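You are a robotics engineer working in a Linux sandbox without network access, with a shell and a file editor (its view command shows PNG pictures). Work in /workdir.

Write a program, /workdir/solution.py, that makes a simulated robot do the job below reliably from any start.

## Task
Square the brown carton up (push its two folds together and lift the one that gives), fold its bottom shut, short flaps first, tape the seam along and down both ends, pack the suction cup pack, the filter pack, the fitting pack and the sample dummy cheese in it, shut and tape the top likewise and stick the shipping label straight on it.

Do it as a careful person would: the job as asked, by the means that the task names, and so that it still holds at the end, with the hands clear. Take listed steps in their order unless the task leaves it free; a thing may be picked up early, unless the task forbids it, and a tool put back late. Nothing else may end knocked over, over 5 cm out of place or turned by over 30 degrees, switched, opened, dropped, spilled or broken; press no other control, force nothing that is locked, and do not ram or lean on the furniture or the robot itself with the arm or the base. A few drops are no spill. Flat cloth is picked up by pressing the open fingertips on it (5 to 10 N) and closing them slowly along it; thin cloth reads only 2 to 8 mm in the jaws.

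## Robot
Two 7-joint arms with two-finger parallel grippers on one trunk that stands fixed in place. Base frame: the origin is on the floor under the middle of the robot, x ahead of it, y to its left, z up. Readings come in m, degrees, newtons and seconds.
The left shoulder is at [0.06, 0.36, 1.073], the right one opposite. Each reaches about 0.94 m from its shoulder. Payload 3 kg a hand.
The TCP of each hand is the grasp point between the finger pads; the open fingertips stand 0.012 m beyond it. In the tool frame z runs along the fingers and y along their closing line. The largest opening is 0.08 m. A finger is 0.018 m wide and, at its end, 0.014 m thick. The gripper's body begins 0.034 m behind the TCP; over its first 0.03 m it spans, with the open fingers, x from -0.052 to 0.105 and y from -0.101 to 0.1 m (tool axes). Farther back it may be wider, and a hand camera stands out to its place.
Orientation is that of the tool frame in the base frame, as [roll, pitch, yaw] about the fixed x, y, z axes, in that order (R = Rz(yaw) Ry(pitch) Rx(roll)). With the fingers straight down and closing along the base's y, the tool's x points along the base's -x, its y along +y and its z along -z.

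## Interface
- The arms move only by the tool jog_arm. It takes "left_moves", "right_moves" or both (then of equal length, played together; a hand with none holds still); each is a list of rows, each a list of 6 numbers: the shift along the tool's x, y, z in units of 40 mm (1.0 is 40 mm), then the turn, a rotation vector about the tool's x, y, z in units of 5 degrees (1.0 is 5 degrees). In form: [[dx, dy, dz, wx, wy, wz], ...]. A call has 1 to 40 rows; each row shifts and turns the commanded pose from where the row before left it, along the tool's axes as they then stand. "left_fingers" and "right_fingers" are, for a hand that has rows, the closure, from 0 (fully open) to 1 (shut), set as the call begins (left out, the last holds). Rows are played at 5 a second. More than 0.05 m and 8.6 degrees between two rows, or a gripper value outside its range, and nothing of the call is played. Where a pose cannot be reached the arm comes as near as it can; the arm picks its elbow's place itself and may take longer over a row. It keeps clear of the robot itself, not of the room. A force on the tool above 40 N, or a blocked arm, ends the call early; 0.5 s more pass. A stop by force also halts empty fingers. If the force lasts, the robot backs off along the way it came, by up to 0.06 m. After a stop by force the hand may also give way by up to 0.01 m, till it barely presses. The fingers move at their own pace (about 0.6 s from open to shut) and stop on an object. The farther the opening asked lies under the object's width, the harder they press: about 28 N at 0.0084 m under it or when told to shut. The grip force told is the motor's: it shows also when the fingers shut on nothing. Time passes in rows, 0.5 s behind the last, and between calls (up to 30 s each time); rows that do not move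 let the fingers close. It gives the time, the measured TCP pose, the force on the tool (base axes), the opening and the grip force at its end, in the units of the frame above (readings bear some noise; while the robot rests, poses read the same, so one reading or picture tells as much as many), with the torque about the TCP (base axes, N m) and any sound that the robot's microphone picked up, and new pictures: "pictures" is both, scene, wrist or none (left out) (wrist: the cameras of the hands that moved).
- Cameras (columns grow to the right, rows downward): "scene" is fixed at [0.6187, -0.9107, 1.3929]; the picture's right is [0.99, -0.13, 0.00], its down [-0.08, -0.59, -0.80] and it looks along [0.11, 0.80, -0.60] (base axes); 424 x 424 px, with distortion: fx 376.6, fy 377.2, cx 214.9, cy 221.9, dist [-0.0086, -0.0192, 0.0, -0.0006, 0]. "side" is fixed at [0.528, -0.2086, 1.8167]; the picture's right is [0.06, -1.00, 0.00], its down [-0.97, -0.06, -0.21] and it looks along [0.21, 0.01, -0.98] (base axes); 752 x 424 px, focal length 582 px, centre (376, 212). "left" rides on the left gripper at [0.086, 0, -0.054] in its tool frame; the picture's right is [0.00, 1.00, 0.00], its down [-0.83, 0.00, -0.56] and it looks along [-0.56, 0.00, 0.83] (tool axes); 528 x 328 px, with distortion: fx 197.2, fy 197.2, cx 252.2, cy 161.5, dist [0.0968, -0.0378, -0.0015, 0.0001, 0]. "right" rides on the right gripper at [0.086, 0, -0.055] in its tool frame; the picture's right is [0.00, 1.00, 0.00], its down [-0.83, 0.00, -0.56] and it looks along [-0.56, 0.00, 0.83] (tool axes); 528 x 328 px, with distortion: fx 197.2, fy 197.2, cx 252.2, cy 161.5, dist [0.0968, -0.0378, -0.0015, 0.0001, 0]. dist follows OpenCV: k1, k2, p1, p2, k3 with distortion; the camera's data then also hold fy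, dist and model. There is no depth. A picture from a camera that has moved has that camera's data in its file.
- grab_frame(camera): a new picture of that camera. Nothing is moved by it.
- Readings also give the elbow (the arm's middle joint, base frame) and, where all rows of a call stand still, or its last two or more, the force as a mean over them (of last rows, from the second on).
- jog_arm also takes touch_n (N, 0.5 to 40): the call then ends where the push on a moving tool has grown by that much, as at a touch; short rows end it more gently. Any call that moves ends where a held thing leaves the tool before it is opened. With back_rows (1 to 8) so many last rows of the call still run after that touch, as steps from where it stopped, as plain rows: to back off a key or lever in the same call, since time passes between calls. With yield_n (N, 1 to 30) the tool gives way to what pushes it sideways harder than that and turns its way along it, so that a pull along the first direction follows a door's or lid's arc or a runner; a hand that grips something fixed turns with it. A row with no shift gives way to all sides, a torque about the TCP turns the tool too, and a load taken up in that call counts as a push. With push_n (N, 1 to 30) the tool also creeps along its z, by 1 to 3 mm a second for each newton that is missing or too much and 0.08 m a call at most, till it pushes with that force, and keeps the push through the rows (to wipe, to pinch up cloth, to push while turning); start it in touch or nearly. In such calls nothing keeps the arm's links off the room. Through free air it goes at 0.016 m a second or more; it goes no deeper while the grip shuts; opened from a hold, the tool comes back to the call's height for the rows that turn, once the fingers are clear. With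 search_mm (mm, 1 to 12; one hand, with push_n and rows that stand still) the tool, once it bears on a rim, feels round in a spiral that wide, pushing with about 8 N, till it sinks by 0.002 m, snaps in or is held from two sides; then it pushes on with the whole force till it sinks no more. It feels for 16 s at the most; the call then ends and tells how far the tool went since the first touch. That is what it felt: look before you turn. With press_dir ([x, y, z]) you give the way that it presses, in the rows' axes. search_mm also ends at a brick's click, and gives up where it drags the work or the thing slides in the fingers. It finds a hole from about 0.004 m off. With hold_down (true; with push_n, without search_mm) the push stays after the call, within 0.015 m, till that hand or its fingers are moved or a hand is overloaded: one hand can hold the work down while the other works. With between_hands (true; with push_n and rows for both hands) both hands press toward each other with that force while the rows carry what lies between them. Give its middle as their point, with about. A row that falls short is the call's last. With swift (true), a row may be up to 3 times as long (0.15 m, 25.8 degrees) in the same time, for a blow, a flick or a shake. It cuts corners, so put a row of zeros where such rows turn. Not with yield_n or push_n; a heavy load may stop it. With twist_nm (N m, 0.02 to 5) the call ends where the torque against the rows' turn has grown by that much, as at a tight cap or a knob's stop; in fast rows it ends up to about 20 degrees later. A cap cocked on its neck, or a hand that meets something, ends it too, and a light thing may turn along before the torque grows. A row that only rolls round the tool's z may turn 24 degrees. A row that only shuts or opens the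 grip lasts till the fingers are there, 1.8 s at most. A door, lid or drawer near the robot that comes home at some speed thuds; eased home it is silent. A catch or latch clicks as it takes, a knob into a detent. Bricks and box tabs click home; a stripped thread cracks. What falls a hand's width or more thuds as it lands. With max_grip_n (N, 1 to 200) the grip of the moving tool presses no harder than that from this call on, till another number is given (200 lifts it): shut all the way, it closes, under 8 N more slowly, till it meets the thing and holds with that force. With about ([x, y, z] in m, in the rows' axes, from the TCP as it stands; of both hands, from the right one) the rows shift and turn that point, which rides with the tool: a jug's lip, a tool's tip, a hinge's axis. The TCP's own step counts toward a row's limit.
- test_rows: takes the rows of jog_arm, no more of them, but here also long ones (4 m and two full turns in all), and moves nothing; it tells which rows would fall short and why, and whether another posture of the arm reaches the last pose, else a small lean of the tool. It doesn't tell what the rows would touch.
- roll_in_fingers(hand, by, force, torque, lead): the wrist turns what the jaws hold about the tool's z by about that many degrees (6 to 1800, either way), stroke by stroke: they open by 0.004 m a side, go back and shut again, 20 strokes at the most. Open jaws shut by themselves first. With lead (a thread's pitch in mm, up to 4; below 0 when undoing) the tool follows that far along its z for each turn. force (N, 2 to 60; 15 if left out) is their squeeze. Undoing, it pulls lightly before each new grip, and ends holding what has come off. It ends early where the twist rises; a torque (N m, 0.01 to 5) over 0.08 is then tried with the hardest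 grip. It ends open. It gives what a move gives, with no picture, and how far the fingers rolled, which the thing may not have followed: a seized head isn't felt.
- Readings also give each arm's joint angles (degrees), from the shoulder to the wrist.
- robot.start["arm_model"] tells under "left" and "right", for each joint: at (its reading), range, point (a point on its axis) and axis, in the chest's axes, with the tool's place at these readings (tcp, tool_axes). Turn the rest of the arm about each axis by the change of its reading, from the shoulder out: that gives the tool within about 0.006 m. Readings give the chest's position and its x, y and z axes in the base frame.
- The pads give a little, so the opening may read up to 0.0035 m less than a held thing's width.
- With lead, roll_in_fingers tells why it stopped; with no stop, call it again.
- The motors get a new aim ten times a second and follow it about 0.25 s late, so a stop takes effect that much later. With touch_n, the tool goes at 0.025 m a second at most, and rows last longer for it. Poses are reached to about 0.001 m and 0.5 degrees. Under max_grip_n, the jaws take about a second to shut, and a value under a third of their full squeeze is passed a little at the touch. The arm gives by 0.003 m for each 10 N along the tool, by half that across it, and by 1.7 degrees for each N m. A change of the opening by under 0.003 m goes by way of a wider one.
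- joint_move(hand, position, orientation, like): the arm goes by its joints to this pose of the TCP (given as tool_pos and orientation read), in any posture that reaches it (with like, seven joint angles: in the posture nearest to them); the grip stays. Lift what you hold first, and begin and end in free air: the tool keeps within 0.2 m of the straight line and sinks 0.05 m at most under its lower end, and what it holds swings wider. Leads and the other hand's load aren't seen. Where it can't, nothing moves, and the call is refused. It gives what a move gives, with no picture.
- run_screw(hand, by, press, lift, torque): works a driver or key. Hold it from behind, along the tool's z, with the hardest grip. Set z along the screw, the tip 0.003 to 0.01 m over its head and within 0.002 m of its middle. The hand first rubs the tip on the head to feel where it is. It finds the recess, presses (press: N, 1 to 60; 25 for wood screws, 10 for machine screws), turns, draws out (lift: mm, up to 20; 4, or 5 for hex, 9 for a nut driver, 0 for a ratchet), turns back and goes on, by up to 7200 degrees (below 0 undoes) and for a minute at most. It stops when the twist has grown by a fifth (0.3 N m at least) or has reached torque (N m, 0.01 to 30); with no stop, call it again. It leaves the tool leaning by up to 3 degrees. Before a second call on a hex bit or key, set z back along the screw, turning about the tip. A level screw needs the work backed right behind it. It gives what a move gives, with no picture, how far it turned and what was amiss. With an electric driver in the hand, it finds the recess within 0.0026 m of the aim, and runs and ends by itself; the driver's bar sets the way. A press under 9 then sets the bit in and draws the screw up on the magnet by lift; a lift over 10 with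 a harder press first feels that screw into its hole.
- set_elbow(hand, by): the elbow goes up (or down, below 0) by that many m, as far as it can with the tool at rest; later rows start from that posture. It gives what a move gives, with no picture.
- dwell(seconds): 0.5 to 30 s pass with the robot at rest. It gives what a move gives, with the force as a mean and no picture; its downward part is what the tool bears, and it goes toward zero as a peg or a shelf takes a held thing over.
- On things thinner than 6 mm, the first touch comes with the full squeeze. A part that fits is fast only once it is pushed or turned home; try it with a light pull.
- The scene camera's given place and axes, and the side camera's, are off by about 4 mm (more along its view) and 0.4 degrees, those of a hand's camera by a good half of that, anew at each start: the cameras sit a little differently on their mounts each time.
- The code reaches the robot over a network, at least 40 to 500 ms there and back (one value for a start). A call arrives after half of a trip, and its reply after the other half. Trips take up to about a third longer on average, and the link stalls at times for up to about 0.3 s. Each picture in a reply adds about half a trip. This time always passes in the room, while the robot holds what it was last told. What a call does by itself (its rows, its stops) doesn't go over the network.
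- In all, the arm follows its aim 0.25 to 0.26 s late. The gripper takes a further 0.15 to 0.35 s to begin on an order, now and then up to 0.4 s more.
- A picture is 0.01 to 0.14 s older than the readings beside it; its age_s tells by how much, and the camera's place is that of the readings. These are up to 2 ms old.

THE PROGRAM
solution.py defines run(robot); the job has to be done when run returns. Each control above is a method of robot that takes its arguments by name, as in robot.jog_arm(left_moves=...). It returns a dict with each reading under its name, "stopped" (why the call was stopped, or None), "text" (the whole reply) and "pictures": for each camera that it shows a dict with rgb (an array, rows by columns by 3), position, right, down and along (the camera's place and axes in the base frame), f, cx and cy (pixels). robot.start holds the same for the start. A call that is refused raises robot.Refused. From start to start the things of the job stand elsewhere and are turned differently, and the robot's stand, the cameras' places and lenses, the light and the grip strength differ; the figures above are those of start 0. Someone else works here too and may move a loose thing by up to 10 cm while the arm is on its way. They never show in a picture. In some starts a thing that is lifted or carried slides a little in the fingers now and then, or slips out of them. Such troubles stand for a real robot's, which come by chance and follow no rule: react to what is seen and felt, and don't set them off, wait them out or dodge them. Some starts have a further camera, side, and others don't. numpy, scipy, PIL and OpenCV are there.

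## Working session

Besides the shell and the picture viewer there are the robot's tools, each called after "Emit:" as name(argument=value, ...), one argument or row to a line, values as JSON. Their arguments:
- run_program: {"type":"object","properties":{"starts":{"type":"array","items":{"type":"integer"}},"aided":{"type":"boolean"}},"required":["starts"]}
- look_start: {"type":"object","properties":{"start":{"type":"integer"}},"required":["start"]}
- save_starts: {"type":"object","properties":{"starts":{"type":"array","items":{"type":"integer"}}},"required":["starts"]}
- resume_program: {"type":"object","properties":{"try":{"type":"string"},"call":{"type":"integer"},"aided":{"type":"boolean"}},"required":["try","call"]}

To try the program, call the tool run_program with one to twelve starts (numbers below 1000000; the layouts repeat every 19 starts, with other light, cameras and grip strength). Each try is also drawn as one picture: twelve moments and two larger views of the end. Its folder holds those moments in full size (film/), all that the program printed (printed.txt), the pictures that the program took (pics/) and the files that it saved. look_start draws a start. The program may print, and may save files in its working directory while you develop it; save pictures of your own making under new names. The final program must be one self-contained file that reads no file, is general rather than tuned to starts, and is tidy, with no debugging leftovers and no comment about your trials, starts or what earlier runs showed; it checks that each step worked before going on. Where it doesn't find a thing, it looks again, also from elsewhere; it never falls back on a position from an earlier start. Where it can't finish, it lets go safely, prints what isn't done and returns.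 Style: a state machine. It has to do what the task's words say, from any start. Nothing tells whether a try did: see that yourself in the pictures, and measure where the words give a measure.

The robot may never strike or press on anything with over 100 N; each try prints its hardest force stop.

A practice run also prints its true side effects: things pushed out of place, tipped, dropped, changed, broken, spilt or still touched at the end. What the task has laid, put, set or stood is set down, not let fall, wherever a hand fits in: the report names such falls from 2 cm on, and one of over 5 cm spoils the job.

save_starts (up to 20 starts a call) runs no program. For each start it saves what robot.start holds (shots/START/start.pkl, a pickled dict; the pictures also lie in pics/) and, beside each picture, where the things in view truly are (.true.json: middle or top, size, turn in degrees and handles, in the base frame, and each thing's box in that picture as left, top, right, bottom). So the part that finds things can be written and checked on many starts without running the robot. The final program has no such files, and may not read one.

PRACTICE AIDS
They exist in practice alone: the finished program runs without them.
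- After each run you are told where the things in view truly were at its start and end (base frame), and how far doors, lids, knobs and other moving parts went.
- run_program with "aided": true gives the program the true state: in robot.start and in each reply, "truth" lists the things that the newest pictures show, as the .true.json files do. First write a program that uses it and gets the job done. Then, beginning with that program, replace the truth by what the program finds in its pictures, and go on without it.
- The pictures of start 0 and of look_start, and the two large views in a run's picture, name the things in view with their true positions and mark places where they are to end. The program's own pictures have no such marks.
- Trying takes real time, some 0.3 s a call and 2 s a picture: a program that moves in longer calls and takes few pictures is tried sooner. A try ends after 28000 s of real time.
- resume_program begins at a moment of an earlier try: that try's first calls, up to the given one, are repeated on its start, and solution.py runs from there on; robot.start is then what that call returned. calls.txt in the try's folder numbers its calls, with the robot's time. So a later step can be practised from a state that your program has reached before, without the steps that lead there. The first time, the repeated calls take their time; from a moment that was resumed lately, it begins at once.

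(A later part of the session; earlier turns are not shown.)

```bash
cd /workdir && sed -n 1,480p src/p6_job.py
```

```text
# ---------------------------------------------------------------- poses at the carton and with the tape gun
# A standing carton is a Place at the height of its long flaps' hinges, heading along its seam.

def resting(hand, beside=-0.2):
    """Where an idle hand waits while the other one works at y = beside."""
    out = max(0.18 if hand == "left" else 0.6, SIDE[hand] * beside + 0.38)
    return pointing(np.array([0.66, SIDE[hand] * out, 1.07]), X, 105)


def on_flap(hinge, inward, fold, r, way, dip, face=1):
    """Fingertips on a flap's outer (1) or inner (-1) face, r from its hinge, when it is folded in by fold."""
    normal = face * (Z * sin(fold) - inward * cos(fold))
    pose = pointing(hinge + r * (inward * sin(fold) + Z * cos(fold)), way, dip)
    return pose.shifted(normal * (0.002 + 0.009 * abs(normal @ pose.R[:, 0])))


def on_long_flap(box, hand, a, fold, r, dip, face=1):
    inward = -SIDE[hand] * box.across
    return on_flap(box.at(a, SIDE[hand] * 0.076), inward, fold, r, inward, dip, face)


def long_flap_way(box, hand):
    """The poses in which a hand folds its long flap in from outside."""
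    stages = [(-66, 0.056, 48), (-40, 0.056, 44), (-20, 0.056, 40), (0, 0.056, 38), (20, 0.053, 38),
              (40, 0.052, 38), (60, 0.05, 38), (75, 0.05, 38), (90, 0.05, 38)]
    return [on_long_flap(box, hand, 0.02 if hand == "left" else 0.04, *stage) for stage in stages]


def on_short_flap(box, hand, fold, r):
    """The left hand works on the near short flap and the right one on the far one."""
    inward, dip = SIDE[hand] * box.along, 45 if hand == "left" else 90
    return on_flap(box.at(-SIDE[hand] * 0.103, 0, -0.004), inward, fold, r, box.along, dip)


def on_wall(box, hand, half, dip, roll=0.0):
    """Open fingertips on the middle of a long wall, the carton being rolled about the line between the hands."""
    middle, inward = box.at(0, 0, -0.047), -SIDE[hand] * box.across
    pose = pointing(middle - inward * (half + 0.009 * abs(sin(dip))), inward, dip)
    return pose.turned(rot(box.across, roll), middle)


def on_label(box, hand, a, h):
    """Fingertips over the label's place on the shut carton; the left hand leans to get that far."""
    pose = pointing(box.at(a, LABEL_ASIDE, h), -box.along, 75)
    return pose if hand == "right" else pose.turned(rot(box.along, -25), pose.tip).up(0.005)


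def on_handle(middle, to_head, side, tilt):
    """The hand on the gun's handle, coming from that side of the gun and tilted toward its head."""
    return Pose(middle + 0.026 * to_head, frame(to_head * sin(tilt) - side * cos(tilt), -to_head))


def on_gun(roller, way, lean, tilt, length):
    """The hand that holds the gun's roller at this place, the gun leaning ahead in the way it is drawn."""
    to_head, to_roll = -Z * cos(lean) - way * sin(lean), Z * sin(lean) - way * cos(lean)
    return on_handle(roller - length * to_head + 0.033 * to_roll, to_head, np.cross(to_head, to_roll), tilt)


# ---------------------------------------------------------------- the job

class Job:
    """The state machine. Each state does one step, checks it and returns the next state."""

    TABLE_GUESS = 0.74
    WIDTH, FLOOR = 0.153, 0.008
    GUN_WEIGHT = 4.0
    ROLLER_PUSH = 6.0
    TAPE_LEG = {False: 0.048, True: 0.043}
    RIM = {False: 0.172, True: 0.098}
    # After a setback in a state: the state to go on with, how often, and the hands that let go for it.
    RETRIES = {"survey": ("survey", 1, HANDS), "clear_room": ("clear_room", 6, HANDS),
               "lay_straight": ("lay_straight", 3, HANDS), "square_up": ("lay_straight", 3, HANDS),
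               "true_up": ("true_up", 3, HANDS), "spread_flaps": ("see_again", 3, HANDS),
               "fold_short_flaps": ("see_again", 3, HANDS), "fold_left_flap": ("see_again", 3, HANDS),
               "fold_right_flap": ("fold_right_flap", 3, ["right"]), "hold_flaps": ("hold_flaps", 3, ["left"]),
               "take_gun": ("take_gun", 5, ["right"]), "aim_gun": ("return_gun", 3, []),
               "tape_far_half": ("shift_hold", 2, []), "shift_hold": ("tape_near_half", 2, []),
               "tape_near_half": ("cut_tape", 2, []),
               "cut_tape": ("cut_tape", 4, []), "return_gun": ("return_gun", 4, []),
               "check_tape": ("hold_flaps", 2, HANDS), "turn_over": ("see_again", 2, HANDS),
               "pack": ("check_packed", 8, HANDS), "check_packed": ("check_packed", 2, HANDS), "take_label": ("take_label", 3, HANDS),
               "lay_label": ("take_label", 2, HANDS), "press_label": ("check_label", 1, HANDS)}

    def __init__(self, robot):
        self.robot, self.arms = robot, Arms(robot)
        self.table, self.mount, self.wood = self.TABLE_GUESS, {}, {}
        self.cruise = 1.08
        self.site = self.spot = self.sheet_spot = self.lying = None
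        self.box, self.skew, self.flaps, self.upright = None, 0.0, "up", False
        self.gun_home, self.gun_tilt, self.gun_length, self.roller_height = None, 0.0, 0.0, 0.0
        self.load, self.labeller, self.dragged, self.packed = None, None, None, []
        self.tries, self.setbacks = Counter(), Counter()
        self.undone = dict.fromkeys(["square the carton up", "shut and tape its bottom",
                                     *("pack the " + item.name for item in ITEMS),
                                     "shut and tape its top", "stick the label on"])

    def run(self):
        state = self.survey
        while state:
            self.tries[state.__name__] += 1
            try:
                state = state()
            except Exception as setback:
                print(f"{state.__name__}: {setback}")
                state = self.recover(state.__name__)
        print("Not done: " + "; ".join(self.undone) if self.undone else "The job is done.")

    def done(self, step):
        self.undone.pop(step, None)

    # ------------------------------------------------------------ after a setback

    def recover(self, name):
        """Frees the hands and gives the state to go on with, or None to give up."""
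        self.setbacks[name] += 1
        following, limit, hands = self.RETRIES.get(name, (None, 0, HANDS))
        go_on = self.setbacks[name] <= limit
        for hand in reversed(hands if go_on else HANDS):
            for step in (self.put_back, self.open_and_rise, self.stand_by):
                try:
                    self.arms.true_up(hand)
                    step(hand)
                except (Setback, self.robot.Refused) as setback:
                    print(f"while letting go: {setback}")
        return getattr(self, following) if go_on else None

    def holds(self, hand):
        return bool(self.load) and self.load.hand == hand and self.arms.width(hand) > 0.6 * self.load.width

    def put_back(self, hand):
        """Sets down what the hand still holds: where it came from or, if it is the carton, straight below."""
        arms, pose = self.arms, self.arms.aim[hand]
        if self.holds(hand) and self.load.pose is None:
            arms.go(hand, pose.up(-0.05), touch_n=2.5, step=0.004)
        elif self.holds(hand):
            if norm((pose.p - self.load.pose.p)[:2]) > 0.02:
                arms.go(hand, arms.within_reach(hand, pose.up(0.1)))
                self.travel(**{hand: self.load.pose.up(0.04)})
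            self.set_down(self.load)
        if self.load and self.load.hand == hand:
            self.load = None

    def open_and_rise(self, hand):
        arms, pose = self.arms, self.arms.aim[hand]
        arms.grip(hand, max(1 - (arms.width(hand) + 0.02) / OPENING, 0))
        if pose.p[2] < self.cruise:
            arms.go(hand, arms.within_reach(hand, pose.shifted(0.015 * Z - 0.04 * pose.R[:, 2])), step=0.015)

    def see_again(self):
        """Looks for the carton anew and takes the work on its flaps up where it broke off."""
        self.see_box()
        return {"up": self.spread_flaps, "taped": self.turn_over}.get(self.flaps, self.fold_short_flaps)

    # ------------------------------------------------------------ moving about and looking

    def travel(self, lf=None, rf=None, **goals):
        """Takes hands up, across above everything on the table and down to these poses."""
        arms, ways = self.arms, {}
        for hand, goal in goals.items():
            over = [pose.at_height(max(pose.p[2], self.cruise)) for pose in (arms.aim[hand], goal)]
            ways[hand] = [arms.within_reach(hand, pose) for pose in over] + [goal]
        arms.move(**ways, lf=lf, rf=rf, step=0.046, turn=8.1)
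        arms.true_up(*goals)

    def stand_by(self, *hands, beside=-0.2):
        """Takes idle hands aside, well clear of work at y = beside, and out of a wound posture."""
        arms, goals = self.arms, {}
        for hand in hands:
            here, rest = arms.aim[hand].p, resting(hand, beside)
            if here[2] < rest.p[2] - 0.01 or SIDE[hand] * (rest.p[1] - here[1]) > 0.02:
                goals[hand] = rest
        stuck = False
        try:
            if goals:
                self.travel(**goals)
        except Setback:
            stuck = True
            if any(arms.pose(hand).p[2] < self.cruise - 0.02 for hand in goals):
                raise
        for hand in hands:
            if arms.wound(hand) or stuck and hand in goals:
                arms.swing_to(hand, resting(hand, beside))

    def reach_in(self, force=6, **goals):
        """The last bit of an approach, which nothing may stop."""
        if self.arms.move(**goals, touch_n=force, step=0.005):
            raise Setback("a hand met something on its way in")

    def look(self, hand):
        """A picture from a hand's camera. The first one, with the fingers open, also calibrates it."""
        picture, tool = self.robot.grab_frame(camera=hand)["pictures"][hand], self.arms.pose(hand)
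        if hand not in self.mount:
            self.mount[hand] = Shot(picture, tool).find_mount(Shot(self.robot.start["pictures"][hand], tool))
            self.wood[hand] = Shot(picture, tool).wood(self.table)
        return Shot(picture, tool, self.mount[hand]).balance(self.wood[hand])

    def look_from(self, hand, x, y, z=1.07, way=X):
        pose = self.arms.within_reach(hand, pointing(np.array([x, y, z]), way, 105))
        self.travel(**{hand: pose, hand[0] + "f": 0})
        return self.look(hand)

    def search(self, name, find, views, shots=()):
        """What find sees in these pictures, or else from one of these views (hand, x, y)."""
        found = find(shots) if shots else None
        for hand, x, y in views:
            if found is None:
                self.stand_by(OTHER[hand], beside=y)
                found = find([self.look_from(hand, x, y)])
        if found is None:
            raise Setback(f"the {name} is not to be seen")
        return found

    def on_table(self, x, y):
        return np.array([x, y, self.table])

    def see_item(self, item, shots=()):
        return self.search(item.name, lambda s: item.find(s, self.on_table(0.72, 0.05), (0.22, 0.33)),
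                           [("left", 0.66, 0.16), ("left", 0.74, 0.05), ("right", 0.7, -0.1), ("left", 0.6, 0.28),
                            ("right", 0.66, -0.35)], shots)

    def see_sheet(self, shots=()):
        return self.search("flat carton", lambda s: FLAT_CARTON.find(s, self.on_table(0.72, -0.3), (0.16, 0.2)),
                           [("right", 0.66, -0.28), ("right", 0.72, -0.36), ("right", 0.6, -0.2)], shots)

    def see_gun(self):
        """The right hand looks for the tape gun, first where it lay last. The left hand may be holding flaps."""
        views = [(*self.site.gun.at(0.05)[:2], self.table + 0.24), (0.66, -0.6), (0.72, -0.52), (0.68, -0.72)]
        for view in views:
            gun = find_gun([self.look_from("right", *view)], self.on_table(0.78, -0.58), (0.22, 0.28))
            if gun:
                return gun
        raise Setback("the tape gun is not to be seen")

    def see_label(self, shots=()):
        return self.search("label", lambda s: LABEL.find(s, self.on_table(0.88, 0.05), (0.13, 0.25)),
                           [("left", 0.74, 0.1), ("right", 0.74, -0.1), ("left", 0.74, 0.22)], shots)

    def locate_box(self, shot):
        """Takes the standing carton's place from this picture, looking farther afield if it isn't plain nearby."""
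        for reach, least in ((0.03 if self.flaps == "up" else 0.018, 0.46), (0.11, 0.4)):
            box, skew = find_box(shot, self.box, self.skew, self.flaps, reach)
            if box.score > least:
                self.box, self.skew = box, skew
                return True
        return False

    def see_box(self, way=X):
        """Looks down at the standing carton and gives the picture."""
        self.stand_by("left", beside=self.box.p[1])
        for aside, above in ((0.0, 0.17), (-0.05, 0.22)):
            shot = self.look_from("right", *self.box.at(0, aside, above), way)
            if self.locate_box(shot):
                return shot
        raise Setback("the carton is not to be seen")

    # ------------------------------------------------------------ making room

    def survey(self):
        arms = self.arms
        arms.move(**{hand: arms.aim[hand].at_height(self.cruise) for hand in HANDS}, lf=0, rf=0)
        for hand in reversed(HANDS):
            arms.swing_to(hand, resting(hand))
        right, left = self.look("right"), self.look("left")
        middle = self.look_from("right", 0.66, -0.25)
        self.feel_table(self.see_sheet([middle]))
        items = {item: self.see_item(item, [left, middle]) for item in ITEMS}
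        gun = self.search("tape gun", lambda shots: find_gun(shots, self.on_table(0.78, -0.6), (0.2, 0.24)),
                          [("right", 0.72, -0.52), ("right", 0.68, -0.72)], [right])
        self.site = Site(arms, self.table, [left, middle, right], items, self.see_sheet([middle]), gun,
                         self.see_label([left, middle]))
        self.spot, self.sheet_spot = self.site.work_spot(), self.site.squaring_spot()
        self.cruise = self.table + 0.2
        return self.clear_room

    def feel_table(self, sheet):
        """Finds the table's height by touching the flat carton."""
        pose = pointing(sheet.at(0, 0, 0.013), sheet.across, 90)
        self.travel(right=self.arms.within_reach("right", pose.up(0.03)))
        if not self.arms.go("right", self.arms.aim["right"].up(-0.06), touch_n=3, step=0.005):
            raise Setback("the table is not to be felt")
        self.table = self.arms.pose("right").tip[2] - 0.013
        self.arms.go("right", self.arms.aim["right"].up(0.1))

    def clear_room(self):
        """Moves one item that is in the way of the carton, or that the carton would shut in."""
        site = self.site
        sweep = [block(place, (-0.19, 0.19), (-0.134, 0.134), 2) for place in site.slide_route(self.sheet_spot)[1:]]
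        zone = site.work_zone(self.spot, self.sheet_spot) + sweep
        in_way = [item for item, place in site.items.items()
                  if min(solid.gap(footprint(place, *item.spans)).min() for solid in zone) < -0.004]
        shut_in = [item for item in ITEMS
                   if item not in in_way and self.tries[item.name] < 2 and site.shut_in(item, self.spot)]
        plans = (lambda item: site.carry(item, self.spot, zone + site.sheet(), site.sheet(), False),
                 lambda item: site.slide(item, site.sheet(), site.sheet(), item in in_way))
        for plan in plans if self.tries["clear_room"] < 16 else ():
            for item in in_way + shut_in:
                move = plan(item)
                if move:
                    self.shift_item(item, *move, site.sheet())
                    return self.clear_room
        if in_way:
            raise Setback(f"the {in_way[0].name} can't be moved out of the way")
        return self.lay_straight

    def hover(self, item, grip):
        """Looks at an item from just above a grip. Gives the grip put right, or None if the item has moved."""
        hand, old, size = grip.hand, self.site.items[item], item.size
        self.stand_by(OTHER[hand], beside=grip.pose.p[1])
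        self.travel(**{hand: grip.pose.up(0.09), hand[0] + "f": 0})
        new = self.site.items[item] = item.find([self.look(hand)], old.p, (0.13, 0.13)) or self.see_item(item)
        if norm(new.p - old.p) > 0.012 or abs(wrap(new.yaw - old.yaw, 180)) > 10 or item.size != size:
            return None
        return grip.moved(old, new)

    def pick(self, grip):
        arms, hand = self.arms, grip.hand
        self.travel_down(hand, grip.pose, grip.closure)
        self.reach_in(**{hand: grip.pose})
        self.load = grip
        arms.grip(hand, 1)
        self.check_grip()
        arms.go(hand, grip.pose.up(LIFT), step=0.015)
        self.check_grip()

    def travel_down(self, hand, pose, closure):
        self.arms.go(hand, [self.arms.within_reach(hand, pose.up(0.09)), pose.up(0.032)], closure, step=0.015)

    def check_grip(self):
        hand, _, width = self.load
        if not -0.006 < self.arms.width(hand) - width < 0.004:
            raise Setback(f"the {hand} hand's jaws read {self.arms.width(hand):.3f} m instead of {width:.3f} m")

    def set_down(self, grip):
        """Lowers the load till the table bears it, and lets go."""
        self.arms.go(grip.hand, grip.pose.up(-0.008), touch_n=3, step=0.004)
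        self.arms.grip(grip.hand, grip.closure)
        self.load = None

    def shift_item(self, item, grip, goal, solids):
        """Carries or slides an item to a new place and looks where it has come to lie."""
        arms, hand = self.arms, grip.hand
        end = grip.moved(self.site.items[item], goal)
        self.stand_by(OTHER[hand], beside=end.pose.p[1])
        grip = self.hover(item, grip)
        if grip is None:
            return
        if grip.width:
            low = self.site.low_way(item, grip, goal, solids)
            self.pick(grip)
            if low:
                arms.go(hand, [end.pose.up(LIFT), end.pose.up(0.016)], step=0.025)
            else:
                self.travel(**{hand: end.pose.up(0.016)})
            self.load = end
            self.check_grip()
            self.set_down(end)
        else:
            self.travel_down(hand, grip.pose.up(-0.02), grip.closure)
            if not arms.go(hand, grip.pose.up(-0.008), touch_n=2, step=0.004):
                raise Setback(f"the {item.name} is not to be felt")
            arms.press(hand, 5)
            arms.press(hand, 5, to=arms.aim[hand].shifted(goal.p - self.site.items[item].p), step=0.006)
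        self.tries[item.name] += 1
        self.site.items[item] = goal
        arms.go(hand, arms.within_reach(hand, arms.aim[hand].up(0.09)), step=0.02)
        arms.grip(hand, 0)
        self.site.items[item] = item.find([self.look(hand)], goal.p, (0.13, 0.13)) or self.see_item(item)

    # ------------------------------------------------------------ squaring the carton up

    def lay_straight(self):
        """Slides the flat carton under the fingertips to where both hands get at its folds."""
        arms, site, goal = self.arms, self.site, self.sheet_spot
        self.stand_by("left")
        sheet = site.carton = self.see_sheet([self.look_from("right", *site.carton.p[:2], self.table + 0.23)])
        if norm(sheet.p - goal.p) < 0.014 and abs(sheet.yaw - goal.yaw) < min(2.5 + 0.5 * self.tries["lay_straight"], 6):
            return self.square_up
        if self.tries["lay_straight"] > 12:
            raise Setback("the flat carton doesn't come to lie straight")
        # The fingers slip on the card, so they turn ahead of it by as much as it lagged the last time.
        followed = np.clip((sheet.yaw - self.dragged[0]) / self.dragged[1], 0.35, 0.9) if self.dragged else 0.9
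        turn = (goal.yaw - sheet.yaw) / followed
        self.dragged = (sheet.yaw, turn) if abs(turn) > 4 else None
        pose = pointing(sheet.at(0, 0, 0.013), sheet.across, 90)
        self.travel(right=pose.up(0.012))
        if not arms.go("right", pose.up(-0.008), touch_n=3, step=0.004):
            raise Setback("the flat carton is not to be felt")
        arms.press("right", 10)
        pose = arms.aim["right"]
        way = [pose.turned(rot(Z, (place.yaw - sheet.yaw) / followed), sheet.p).shifted(place.p - sheet.p)
               for place in site.slide_route(goal)]
        arms.press("right", 10, to=way, step=0.01, turn=2.5)
        arms.go("right", arms.aim["right"].up(0.05))
        site.carton = goal
        return self.lay_straight

    def square_up(self):
        """Pushes the two folds together and lifts the right one, till the carton lies open on its front wall."""
        arms, sheet = self.arms, self.site.carton
        u = sheet.along

        def axes(lean):
            return pointing(sheet.p, u, 90 - lean).R

        left, right = Pose(sheet.at(-0.196, 0, 0.015), axes(0)), Pose(sheet.at(0.202, 0, 0.017), axes(-20))
        self.travel(left=left.up(0.025), right=right.up(0.025), lf=0.4, rf=0.4)
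        self.reach_in(left=left, right=right)
        arms.press("right", 9, rows=14, toward=-u)
        left, right = arms.pose("left"), arms.pose("right")
        if abs((right.p - left.p) @ u - 0.3805) > 0.008:
            raise Setback("the fingers are not at the carton's folds")
        fold = at_height(left.p + 0.0095 * u, self.table + 0.005)
        offsets = left.R.T @ (left.p - fold), right.R.T @ (right.p - fold - 0.36 * u)

        def both(shear, lift, left_lean, right_lean, shift):
            """The carton opened by shear, standing on its lowest fold with its front wall raised by lift."""
            low = fold + (0.21 + shift) * u
            ends = low + 0.21 * (Z * sin(lift) - u * cos(lift)), low + 0.15 * (u * cos(shear - lift) + Z * sin(shear - lift))
            squeeze = 0.0015 * unit(ends[1] - ends[0])
            return [Pose(end + side * squeeze + axes(lean) @ offset, axes(lean))
                    for end, side, lean, offset in zip(ends, (1, -1), (left_lean, -right_lean), offsets)]

        opening = [(10, 0, 0, 20), (20, 0, 0, 16), (30, 0, 0, 12), (40, 2, 3, 10), (50, 10, 10, 10), (60, 18, 16, 12),
                   (75, 28, 22, 15), (90, 35, 28, 18), (105, 38, 34, 18), (118, 40, 40, 18)]
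        easing = [(105, 38, 36, 15), (95, 30, 32, 12), (86, 21, 29, 12), (78, 13, 27, 12), (72, 7, 25, 12)]
        steps = [both(*row, 0.001 * max(row[0] - 40, 0)) for row in opening] + [both(*row, 0.078) for row in easing]
        for part in (steps[:5], steps[5:]):
            arms.move(*zip(*part), step=0.008, turn=3)
            if part[0] is steps[0] and (arms.force("right") - arms.force("left")) @ u < 3:
                raise Setback("the carton has slipped from between the hands")
        left, right = steps[-1]
        arms.move(left=left.shifted(-0.012 * u), right=right.shifted(0.025 * u), step=0.004)
        self.cruise = self.table + 0.25
        self.lying = Place(at_height(fold + 0.183 * u, self.table), sheet.yaw)
        return self.stand_up

    def stand_up(self):
        """Takes the opened carton by its upper bottom flap and stands it on its top flaps."""
        arms, lying = self.arms, self.lying
        u, v = lying.along, lying.across
        grip = Pose(lying.at(0.002, -0.107, 0.138), rot(Z, -22) @ frame(v, -u))
        self.travel(right=resting("right"), left=grip.shifted(-0.05 * v), lf=0.3)
        self.reach_in(left=grip)
        self.load = Grip("left", None, 0.003)
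        arms.grip("left", 1)
        self.check_card("left")
        end = self.spot.at(-0.034, 0.068)
        way = [grip.up(0.015)]
        for f in np.linspace(0.1, 1, 10):
            tip, turn = 90 * min(f / 0.7, 1), max(f - 0.3, 0) / 0.7
            middle = grip.p + f * (end - grip.p)
            height = self.table + 0.231 * sin(tip) + 0.137 * cos(tip) + 0.015
            way.append(Pose(at_height(middle, height), rot(Z, -turn * lying.yaw) @ rot(-u, tip) @ grip.R))
        arms.go("left", way, step=0.015, turn=4)
        self.check_card("left")
        arms.go("left", way[-1].up(-0.022), touch_n=2.5, step=0.003)
        arms.grip("left", 0.5)
        self.load = None
        arms.go("left", arms.aim["left"].shifted(-0.05 * arms.aim["left"].R[:, 2]))
        self.cruise = self.table + 0.31
        self.box, self.skew = Place(self.spot.at(0.015, 0, self.RIM[False]), 0.0), -27.0
        return self.true_up

    def check_card(self, hand):
        if not 0.0015 < self.arms.width(hand) < 0.0065:
            raise Setback(f"the {hand} hand doesn't hold a flap")

    def true_up(self):
        """Pinches both long flaps and shears the standing carton till it stays square, at its spot."""
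        arms, spot = self.arms, self.spot
        self.see_box()
        box, shear = self.box, self.skew
        if abs(shear) < 3.5 and norm((box.p - spot.p)[:2]) < 0.012 and abs(box.yaw) < 4:
            self.done("square the carton up")
            return self.spread_flaps
        if self.tries["true_up"] > 7:
            raise Setback("the carton doesn't stay square")
```

```bash
cd /workdir && sed -n 480,945p src/p6_job.py
```

```text
        def pinches(place, skew, lift=0.0):
            half = self.WIDTH / 2 * heading(place.yaw + 90 + skew)
            left = pointing(place.at(-0.076, 0, 0.05 + lift) + half, place.along, 66)
            return left, pointing(place.at(0.08, 0, 0.05 + lift) - half, -place.along, 92)

        def sheared(skew, lift=0.005):
            return pinches(Place(at_height(spot.p, box.p[2]) - self.WIDTH / 2 * max(sin(skew), 0) * X, 0.0), skew, lift)

        left, right = pinches(box, shear)
        self.travel(left=arms.within_reach("left", left.up(0.045)), right=right.up(0.045), lf=0.55, rf=0.55)
        self.reach_in(left=left, right=right, force=3)
        arms.move(left=[left] * 4, right=[right] * 4, lf=1, rf=1)
        for hand in HANDS:
            self.check_card(hand)
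        beyond = 44 if shear < -9 else np.clip(-3 * shear, -12, 16) if abs(shear) > 3 else 0
        arms.move(*zip(pinches(box, shear, 0.005), *map(sheared, np.linspace(shear, beyond, 9))), step=0.01, turn=3)
        arms.wait(12)
        arms.move(*zip(*map(sheared, np.linspace(beyond, 1, 7)), sheared(1, -0.001)), step=0.01, turn=3)
        arms.move(*([pose] * 4 for pose in sheared(1, -0.001)), lf=0.65, rf=0.65)
        arms.move(*(arms.within_reach(hand, pose) for hand, pose in zip(HANDS, sheared(1, 0.05))), step=0.015)
        self.box, self.skew = Place(at_height(spot.p, box.p[2]), 0.0), 0.0
        return self.true_up

    # ------------------------------------------------------------ shutting the flaps

    def spread_flaps(self):
        """Bends both long flaps outward, out of the way of the hands."""
        arms, box = self.arms, self.box
        stages = ((20, 60), (-10, 62), (-40, 66), (-65, 72), (-90, 80), (-112, 85))
        left, right = ([on_long_flap(box, hand, -0.015, fold, 0.058, dip, -1) for fold, dip in stages] for hand in HANDS)
        self.travel(left=arms.within_reach("left", left[0].up(0.035)), right=right[0].up(0.035), lf=0.4, rf=0.4)
        self.reach_in(left=left[0], right=right[0], force=4)
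        arms.move(left, right, step=0.01)
        if min(arms.force(hand)[2] for hand in HANDS) < 2:
            raise Setback("a long flap was missed")
        self.flaps = "spread"
        arms.move(left=arms.within_reach("left", left[-1].up(0.08)), right=right[-1].up(0.08), step=0.02)
        return self.pack if self.upright else self.fold_short_flaps

    def fold_short_flaps(self):
        """Folds both short flaps in, as far beyond level as there is room for, so that they stay down."""
        arms, box = self.arms, self.box
        stages = [(-15, 0.052), (10, 0.05), (35, 0.045), (60, 0.04), (85, 0.036)]
        stages += [(103, 0.035)] if self.upright else [(105, 0.033), (118, 0.032)]
        left, right = ([on_short_flap(box, hand, *stage) for stage in stages] for hand in HANDS)
        before = left[0].shifted(-0.02 * box.along)
        self.stand_by(*HANDS)
        self.travel(left=before, lf=0.3)
        self.travel(right=right[0].up(0.035), rf=0.3)
        self.reach_in(left=left[0], right=right[0], force=4)
        self.flaps = "folding"
        arms.move(left[:5], right[:5], step=0.007, turn=4)
        arms.move(left[5:], right[5:], step=0.005, turn=4, touch_n=10)
        arms.wait(8 if self.upright else 2)
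        if min(arms.force(hand)[2] for hand in HANDS) < 1.5:
            raise Setback("a short flap was missed")
        arms.move(left[-2:2:-1], right[-2:2:-1], step=0.012)
        arms.go("right", right[0].up(0.03), step=0.012)
        self.stand_by("right")
        arms.go("left", before, step=0.012)
        return self.fold_left_flap

    def fold_left_flap(self):
        """The right hand holds both short flaps down while the left hand folds its long flap over them."""
        arms, box = self.arms, self.box
        way = long_flap_way(box, "left")
        holder = pointing(box.at(0, -0.045, -0.009), box.across, 90)
        self.travel(left=way[0].shifted(0.035 * box.across), right=holder.up(0.065), lf=0.7, rf=0)
        stopped = arms.go("right", holder, touch_n=18, step=0.005)
        if arms.pose("right").tip[2] > box.p[2] if stopped else arms.force("right")[2] < 1.5:
            raise Setback("the short flaps are not under the fingers")
        self.fold_down("left", way)
        arms.go("right", holder.up(0.08))
        return self.fold_right_flap

    def fold_right_flap(self):
        arms, box = self.arms, self.box
        way, left = long_flap_way(box, "right"), long_flap_way(box, "left")
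        beside = way[0].shifted(-0.035 * box.across)
        arms.go("right", [beside.up(0.08), beside], 0)
        self.fold_down("right", way)
        arms.go("left", [*left[-3:3:-1], left[4].up(0.06)], step=0.018)
        return self.hold_flaps

    def fold_down(self, hand, way):
        self.arms.go(hand, way[:5], 0.7, step=0.012)
        if self.arms.go(hand, way[5:], touch_n=16, step=0.005) or self.arms.force(hand)[2] < 2:
            raise Setback(f"the {hand} flap doesn't fold down")

    def hold_flaps(self):
        """The left hand holds both long flaps down at the near end, which frees the right hand."""
        arms, box = self.arms, self.box
        straddle = pointing(box.at(-0.082, 0, 0.006), box.along, 60)
        arc = ((0.022, 0.085), (0.022, 0.042), (0.014, 0.034), (0.0064, 0.024), (0.0016, 0.012), (0, 0.004))
        way = [straddle.shifted(aside * box.across + above * Z) for aside, above in arc]
        arms.go("left", way[0], 0.3, step=0.025)
        arms.go("left", way[1:], step=0.012)
        arms.press("left", 15, rows=12, hold_down=True)
        if abs(arms.pose("left").tip[2] - box.p[2] - 0.006) > 0.005:
            raise Setback("the long flaps don't go down level")
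        self.flaps = "shut"
        view = pointing(box.at(0.04, 0, 0.14), box.across, 105)
        arms.go("right", [arms.aim["right"].shifted(0.05 * Z - 0.03 * box.across), view], 0)
        if not self.locate_box(self.look("right")):
            raise Setback("the shut carton is not to be seen")
        return self.take_gun

    # ------------------------------------------------------------ taping

    def take_gun(self):
        arms = self.arms
        for _ in range(4):
            old, gun = self.site.gun, self.see_gun()
            self.site.gun = gun
            if norm(gun.p - old.p) < 0.02:
                break
        self.gun_home = self.gun_home or gun
        self.gun_tilt, self.gun_length = 41.0, 0.235
        grip = on_handle(gun.at(0, 0, 0.029), gun.along, Z, 22)
        self.travel_down("right", grip, 0.3)
        self.reach_in(right=grip)
        self.load = Grip("right", grip, 0.023)
        arms.grip("right", 1)
        self.check_grip()
        self.undone.setdefault("put the tape gun back")
        arms.go("right", [grip.up(0.03)] + [grip.up(0.14)] * 5, step=0.012)
        arms.true_up("right")
        self.load = self.load._replace(pose=on_handle(self.gun_home.at(0, 0, 0.029), self.gun_home.along, Z, 28))
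        self.check_grip()
        return self.return_gun if self.flaps == "taped" else self.aim_gun

    def roller(self, a, h, lean):
        """The right hand's pose with the gun's roller over the seam, a from its middle and h above the rim."""
        return on_gun(self.box.at(a, 0, h), -self.box.along, lean, self.gun_tilt, self.gun_length)

    def roller_place(self):
        """Where the roller is by the hand's readings: how far along the seam and how far above the rim."""
        hand, model = self.arms.pose("right"), self.roller(0, 0, 0)
        offset = hand.p + hand.R @ model.R.T @ (self.box.p - model.p) - self.box.p
        return offset @ self.box.along, offset[2]

    def roller_touch(self, a, h, lean, force):
        """Goes toward this place of the roller till it touches, and tells where that is."""
        if not self.arms.go("right", self.roller(a, h, lean), touch_n=force, step=0.003):
            raise Setback("the tape gun's roller has missed the carton")
        return self.roller_place()

    def aim_gun(self):
        """Brings the roller in line with the seam, as the left hand's camera sees it, and against the far end."""
        arms, box, roller = self.arms, self.box, self.roller
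        over = roller(0.06, 0.1, 12)
        lifted = arms.aim["right"].at_height(over.p[2] - 0.08)
        arms.go("right", [lifted, over.shifted(-0.12 * box.across), over, roller(0.135, 0.03, 12)], step=0.03, turn=6)
        for _ in range(4):
            aside = find_roller(self.look("left"), box.at(0.135, 0, 0.03), box.across)
            if aside is None or abs(aside) < 0.0025:
                break
            self.gun_tilt += np.degrees(aside / 0.209)
            arms.go("right", [roller(0.135, 0.03, 12)] * 2, turn=3)
        self.check_grip()
        if aside is None or abs(aside) > 0.005:
            raise Setback("the tape gun's roller is not to be seen over the seam")
        depth = self.TAPE_LEG[self.upright]
        arms.go("right", [roller(0.135, -0.01, 10), roller(0.133, -depth, 4), roller(0.133, -depth, 4)], step=0.015)
        arms.heard.clear()
        self.roller_touch(0.102, -depth, 4, 2)
        self.roller_height = 0.012
        return self.tape_far_half

    def roll_on_end(self, end, height):
        """Presses the roller on the far (1) or near (-1) end and rolls it up or down to this height."""
        arms, inward = self.arms, -end * self.box.along
        arms.press("right", self.ROLLER_PUSH, rows=10, toward=inward)
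        goal = arms.aim["right"].up(height - self.roller_place()[1])
        arms.press("right", self.ROLLER_PUSH, toward=inward, to=[goal] * 4, step=0.003)

    def roll(self, stations):
        """Rolls along the seam through these (place, lean), keeping the roller's push steady."""
        for a, lean in stations:
            self.arms.go("right", [self.roller(a, self.roller_height, lean)] * 4, step=0.008, turn=3)
            push = self.arms.force("right")[2] + self.GUN_WEIGHT
            self.roller_height += np.clip((push - 7.5) / 3500, -0.002, 0.002)

    def tape_runs(self):
        """Whether tape has been heard to unroll since it was last heard to snap."""
        return [sound for sound in self.arms.heard if sound in ("rip", "snap")][-1:] == ["rip"]

    def tape_far_half(self):
        """Draws the tape up the far end, round the edge and along the seam as far as the left hand allows."""
        arms, box = self.arms, self.box
        self.roll_on_end(1, -0.007)
        self.box = Place(box.at(self.roller_place()[0] - 0.1185), box.yaw)
        arms.go("right", [self.roller(0.133, -0.007, 12)] * 2, step=0.008, turn=3)
        arms.true_up("right")
        way = [(0.122, 0.004), (0.118, 0.015), (0.108, 0.02), (0.099, 0.02)]
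        arms.go("right", [self.roller(a, h, 12) for a, h in way], step=0.005)
        self.gun_length += (self.roller_touch(0.099, 0.002, 12, 3)[1] - 0.0135) / cos(12)
        self.roll([(0.106, 12), (0.085, 12), (0.06, 12), (0.038, 12)])
        return self.shift_hold

    def shift_hold(self):
        """The left hand makes way for the gun and holds its flap from the side."""
        arms, box = self.arms, self.box
        beside = pointing(box.at(0, 0.058, 0.004), -box.across, 55)
        arms.true_up("left")
        lifted = arms.aim["left"].up(0.04)
        arms.go("left", [lifted, lifted.shifted(0.02 * Z + 0.12 * box.across - 0.03 * box.along),
                         beside.shifted(0.05 * (Z + box.across))])
        arms.true_up("left")
        arms.go("left", beside.up(0.008), step=0.02)
        arms.press("left", 15, hold_down=True)
        return self.tape_near_half

    def tape_near_half(self):
        self.roll([(0.015, 18), (-0.015, 27), (-0.045, 37), (-0.07, 45), (-0.09, 52), (-0.103, 55)])
        return self.cut_tape

    def cut_tape(self):
        """Takes the tape round the near edge and down the near end, and tips the gun till its blade cuts."""
        arms, box, roller = self.arms, self.box, self.roller
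        arc = [roller(-0.109 - 0.017 * sin(k), self.roller_height - 0.01 + 0.017 * cos(k), 55) for k in (20, 55, 90)]
        if arms.go("right", arc + [roller(-0.127, -0.008, 55)], touch_n=12, step=0.005):
            self.roller_height += 0.004
            raise Setback("the tape gun has caught on the carton's edge")
        self.roller_touch(-0.1, -0.008, 55, 2)
        self.roll_on_end(-1, -self.TAPE_LEG[self.upright])
        for turn in (6, 4, 3, 3, 3):
            if self.tape_runs():
                a, h = self.roller_place()
                tipped = arms.aim["right"].turned(rot(box.across, turn), box.at(a, 0, h))
                arms.press("right", self.ROLLER_PUSH, toward=box.along, to=[tipped] * 3, step=0.006, turn=2)
        arms.go("right", arms.aim["right"].shifted(-0.03 * box.along), step=0.01)
        arms.true_up("right")
        if self.tape_runs():
            arms.go("right", [roller(-0.145, 0.03, 50), roller(-0.112, 0.025, 55)], step=0.012)
            raise Setback("the tape was not heard to snap")
        self.flaps = "taped"
        arms.true_up("left")
        lifted = arms.aim["left"].shifted(0.06 * Z + 0.03 * box.across)
        arms.move(left=[lifted, lifted.shifted(0.06 * Z + 0.12 * box.across)],
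                  right=[roller(-0.155, 0.0, 36), roller(-0.14, 0.06, 26)], step=0.025, turn=6)
        return self.return_gun

    def return_gun(self):
        """Lays the tape gun down where it was found, and looks whether it lies there."""
        arms, home = self.arms, self.gun_home
        arms.true_up("right")
        if self.holds("right"):
            rest, way = self.load.pose, []
            if arms.aim["right"].p[1] > self.box.p[1] - 0.15:
                lifted = arms.within_reach("right", arms.aim["right"].at_height(self.roller(0, 0.07, 20).p[2]))
                way = [lifted, self.roller(0.0, 0.08, 12).shifted(-0.16 * Y)]
            arms.go("right", way + [rest.up(0.18), rest.up(0.07)], step=0.03, turn=6)
            arms.go("right", rest.up(-0.006), touch_n=10, step=0.005)
            if arms.pose("right").p[2] - rest.p[2] > 0.02:
                raise Setback("the tape gun doesn't come down on the table")
            arms.grip("right", 0.3)
            arms.go("right", arms.aim["right"].up(0.1), step=0.025)
        self.load, self.site.gun = None, home
        gun = self.site.gun = self.see_gun()
        astray = norm(gun.at(0.1) - home.at(0.1)) > 0.035 or abs(gun.yaw - home.yaw) > 20
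        if not astray:
            self.done("put the tape gun back")
        if self.flaps != "taped" or astray and self.tries["take_gun"] < 8:
            return self.take_gun
        return self.check_tape

    def check_tape(self):
        """Looks at the seam from above and at both ends."""
        arms = self.arms
        contrasts = list(tape_contrast(self.see_box(), self.box, [(a, 0.002) for a in np.linspace(-0.095, 0.095, 11)]))
        for end in (-1, 1):
            view = pointing(self.box.at(0.095 * end, 0, 0.04), -end * self.box.along, 90)
            arms.go("right", [arms.within_reach("right", view.up(0.04)), view])
            contrasts += list(tape_contrast(self.look("right"), self.box, [(0.108 * end, -h) for h in (0.009, 0.028, 0.046)])[:2])
            arms.go("right", arms.within_reach("right", view.up(0.06)))
        if min(contrasts) < 0.2:
            raise Setback("tape is missing from the seam or from an end")
        self.done("shut and tape its top" if self.upright else "shut and tape its bottom")
        return self.take_label if self.upright else self.turn_over

    def turn_over(self):
        """Lifts the carton between both hands, turns it end over end and sets it on its taped bottom."""
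        arms, box = self.arms, self.box

        def both(half, dip, roll=0.0, lift=0.0, homeward=0.0):
            place = Place(box.p + homeward * at_height(self.spot.p - box.p, 0), (1 - homeward) * box.yaw)
            return [on_wall(place, hand, half, dip, roll).up(lift) for hand in HANDS]

        left, right = both(0.097, 40)
        self.travel(left=left, right=right, lf=0, rf=0)
        if not arms.move(*both(0.07, 40), touch_n=5, step=0.004):
            raise Setback("the carton is not between the hands")
        spans = [SIDE[hand] * (arms.pose(hand).p - pose.p) @ box.across for hand, pose in zip(HANDS, both(0, 40))]
        half = np.mean(spans) - 0.0025
        if abs(half - 0.0765) > 0.005:
            raise Setback("the hands are not on the carton's walls")
        drop = self.RIM[False] - self.RIM[True] - 0.004
        way = [both(half, 40)] * 2 + [both(half, 40 - 40 * f, 0, 0.1 * f) for f in np.linspace(0.1, 1, 10)]
        way += [both(half, 0, roll, 0.1, roll / 180) for roll in range(15, 181, 15)]
        way += [both(half, -32 * f, 180, 0.1 - (0.085 + drop) * f, 1) for f in np.linspace(0.1, 1, 10)]
        arms.move(*zip(*way), step=0.02, turn=6)
        if (arms.force("left") - arms.force("right")) @ box.across < 2.5:
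            raise Setback("the carton has slipped from between the hands")
        arms.move(*both(half, -32, 180, -drop - 0.012, 1), touch_n=2, step=0.003)
        self.flaps, self.skew, self.upright = "up", 0.0, True
        arms.move(*([arms.aim[hand].shifted(SIDE[hand] * d * Y) for d in (0.02, 0.04)] for hand in HANDS))
        self.cruise = self.table + 0.24
        self.box = Place(self.spot.at(0, 0, self.RIM[True]), 0.0)
        self.stand_by(*HANDS)
        return self.see_again

    # ------------------------------------------------------------ packing

    def berth(self, item):
        """Where an item is to stand in the carton: on the floor, else on the pile that it fills best or the lowest."""
        floor, options = self.table + self.FLOOR, []
        for end in (1, -1):
            place = Place(self.box.at(end * 0.037), self.box.yaw + 90 * (1 - end))
            rim = footprint(place, *item.spans) + item.aside * place.along
            under = [solid for solid in self.packed if solid.place.outside(rim, solid.half).min() < -0.002]
            base, cost = max(under, key=lambda solid: solid.top, default=None), 0
            if base:
                spare = self.box.p[2] - 0.0155 - base.top - item.size[2]
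                cost = (spare if spare > 0 else 1 - spare) + 0.5 * (base.place.outside(place.p, base.half) > 0)
            options.append((cost, Place(at_height(place.p, base.top if base else floor), place.yaw)))
        return min(options, key=lambda option: option[0])[1]

    def pack(self):
        """Brings the next item within the right hand's reach or, once it is, sets it into the carton."""
        arms, site, box = self.arms, self.site, self.box
        if not site.items:
            return self.fold_short_flaps
        if self.tries["pack"] > 30:
            raise Setback("packing makes no headway")
        item, solids = next(iter(site.items)), site.open_box(box)
        grip = site.packing_grip(item, box)
        if grip is None:
            move = site.carry(item, box, solids, solids, True) or site.slide(item, solids, solids)
            if move is None:
                site.items[item] = self.see_item(item)
                raise Setback(f"no hand can get at the {item.name}")
            self.shift_item(item, *move, solids)
            return self.pack
        grip = self.hover(item, grip)
        if grip is None:
            return self.pack
        self.pick(grip)
        berth = self.berth(item)
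        pose = pointing(berth.at(0, 0, item.size[2] - item.depth), berth.along, 90)
        self.travel(right=pose.at_height(box.p[2] + 0.125))
        self.check_grip()
        arms.go("right", pose.at_height(box.p[2] + 0.085))
        stacked = berth.p[2] > self.table + 0.02
        arms.go("right", pose.up(-0.003), touch_n=16 if stacked else 24, step=0.005)
        if arms.pose("right").p[2] - pose.p[2] > (0.012 if stacked else 0.032):
            raise Setback(f"the {item.name} doesn't go down into the carton")
        arms.grip("right", 1 - (grip.width + 0.012) / OPENING)
        self.load = None
        arms.go("right", pose.at_height(box.p[2] + 0.1), step=0.025)
        return self.check_packed

    def check_packed(self):
        """Looks whether the item whose turn it is lies in the carton, and notes the room that it takes there."""
        item = next(iter(self.site.items))
        berth = self.berth(item)
        shot = self.see_box(berth.along)
        floor = at_height(self.box.p, self.table + self.FLOOR)
        place = item.find([shot], at_height(floor, berth.p[2]), (0.085, 0.06)) or item.find([shot], floor, (0.085, 0.06))
        if place or item.glimpsed(shot, level_grid(floor + 0.04 * Z, (0.095, 0.065), 0.003)):
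            place = place or berth
            self.packed.append(Solid(place, item.half, place.p[2] + item.size[2]))
            del self.site.items[item]
            self.done("pack the " + item.name)
        return self.pack

    # ------------------------------------------------------------ the label

    def take_label(self):
        arms, site = self.arms, self.site
        hand, moved = site.label_plan(self.box, 0.018 if self.tries["take_label"] == 1 else 0.004)
        if norm(moved.p - self.box.p) > 0.01:
            self.push_aside(moved)
            return self.take_label
        old = site.label
        self.stand_by(OTHER[hand], beside=old.p[1])
        site.label = self.see_label([self.look_from(hand, old.p[0] - 0.06, old.p[1], self.table + 0.22)])
        if norm(site.label.p - old.p) > 0.02 and self.tries["take_label"] < 8:
            return self.take_label
        grip, way = site.label_grip(hand), site.label.along
        self.travel(**{hand: grip.shifted(-0.035 * way), hand[0] + "f": 0.5})
        self.reach_in(**{hand: grip}, force=4)
        arms.go(hand, [grip] * 6, 1)
        arms.go(hand, grip.shifted(0.07 * Z - 0.04 * way), step=0.006)
        self.labeller = hand
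        return self.lay_label

    def push_aside(self, goal):
        self.stand_by("left", beside=goal.p[1])
        self.travel(right=on_wall(self.box, "right", 0.095, 45), rf=0)
        self.arms.go("right", on_wall(goal, "right", 0.075, 45), step=0.008)
        self.arms.go("right", on_wall(goal, "right", 0.1, 45))
        self.box = goal
        self.see_box()

    def lay_label(self):
        """One hand lays the label's free end on the carton, and the other one's camera sees that it is straight."""
        arms, box, hand = self.arms, self.box, self.labeller
        presser, goal = OTHER[hand], box.at(0.031, LABEL_ASIDE)
        view = on_label(box, presser, 0.07, 0.065)
        lay = Pose(box.at(-0.052, LABEL_ASIDE, 0.036), frame(box.along - Z, SIDE[hand] * box.across))
        self.stand_by(presser, beside=box.p[1])
        self.travel(**{hand: lay.up(0.03)})
        arms.go(hand, lay, step=0.008)
        self.travel(**{presser: arms.within_reach(presser, view), presser[0] + "f": 0})
        for _ in range(3):
            end = LABEL_END.find([self.look(presser)], goal, (0.04, 0.04))
            if end is None:
                shot = self.look_from(presser, *self.site.label.at(-0.08)[:2], self.table + 0.24)
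                if LABEL.find([shot], self.site.label.p, (0.03, 0.03)):
                    raise Setback("the label has stayed on its feeder")
                self.travel(**{presser: arms.within_reach(presser, view)})
            if end is None or abs(end.yaw - box.yaw) < 3.5 and norm(end.p - goal) < 0.007:
                break
            better = lay.turned(rot(Z, box.yaw - end.yaw), end.p).shifted(goal - end.p)
            arms.go(hand, [lay.up(0.025), better.up(0.025), better], step=0.008, turn=4)
            lay = better
        return self.press_label

    def press_label(self):
        """The free hand presses the label's end on, the other one lets go, and the rest is pressed on."""
        arms, box, hand = self.arms, self.box, self.labeller
        presser, lay = OTHER[hand], arms.aim[hand]
        dab = partial(on_label, box, presser)
        arms.go(presser, dab(0.042, 0.025), 0.6 if hand == "left" else 0.95, step=0.015)
        if not arms.go(presser, dab(0.042, -0.01), touch_n=6, step=0.004):
            raise Setback("the carton's top is not to be felt")
        arms.press(presser, 8, rows=5, hold_down=True)
        arms.grip(hand, 0.85)
        arms.go(hand, lay.shifted(-0.04 * box.along), step=0.005)
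        arms.go(hand, lay.shifted(-0.05 * box.along + 0.03 * Z + 0.25 * SIDE[hand] * box.across))
        self.stand_by(hand, beside=box.p[1])
        arms.true_up(presser)
        for a in (0.042, 0, -0.04):
            arms.go(presser, [arms.aim[presser].at_height(box.p[2] + 0.04), dab(a, 0.014)], step=0.015)
            arms.go(presser, dab(a, -0.01), touch_n=8, step=0.003)
        arms.go(presser, arms.aim[presser].up(0.03), step=0.01)
        return self.check_label

    def check_label(self):
        shot = self.see_box()
        self.stand_by(*HANDS, beside=self.box.p[1])
        label = STUCK_LABEL.find([shot], self.box.p, (0.08, 0.06))
        if not label or abs(label.yaw - self.box.yaw) > 6:
            raise Setback("the label is not to be seen straight on the carton")
        self.done("stick the label on")
        return None


def run(robot):
    Job(robot).run()
```

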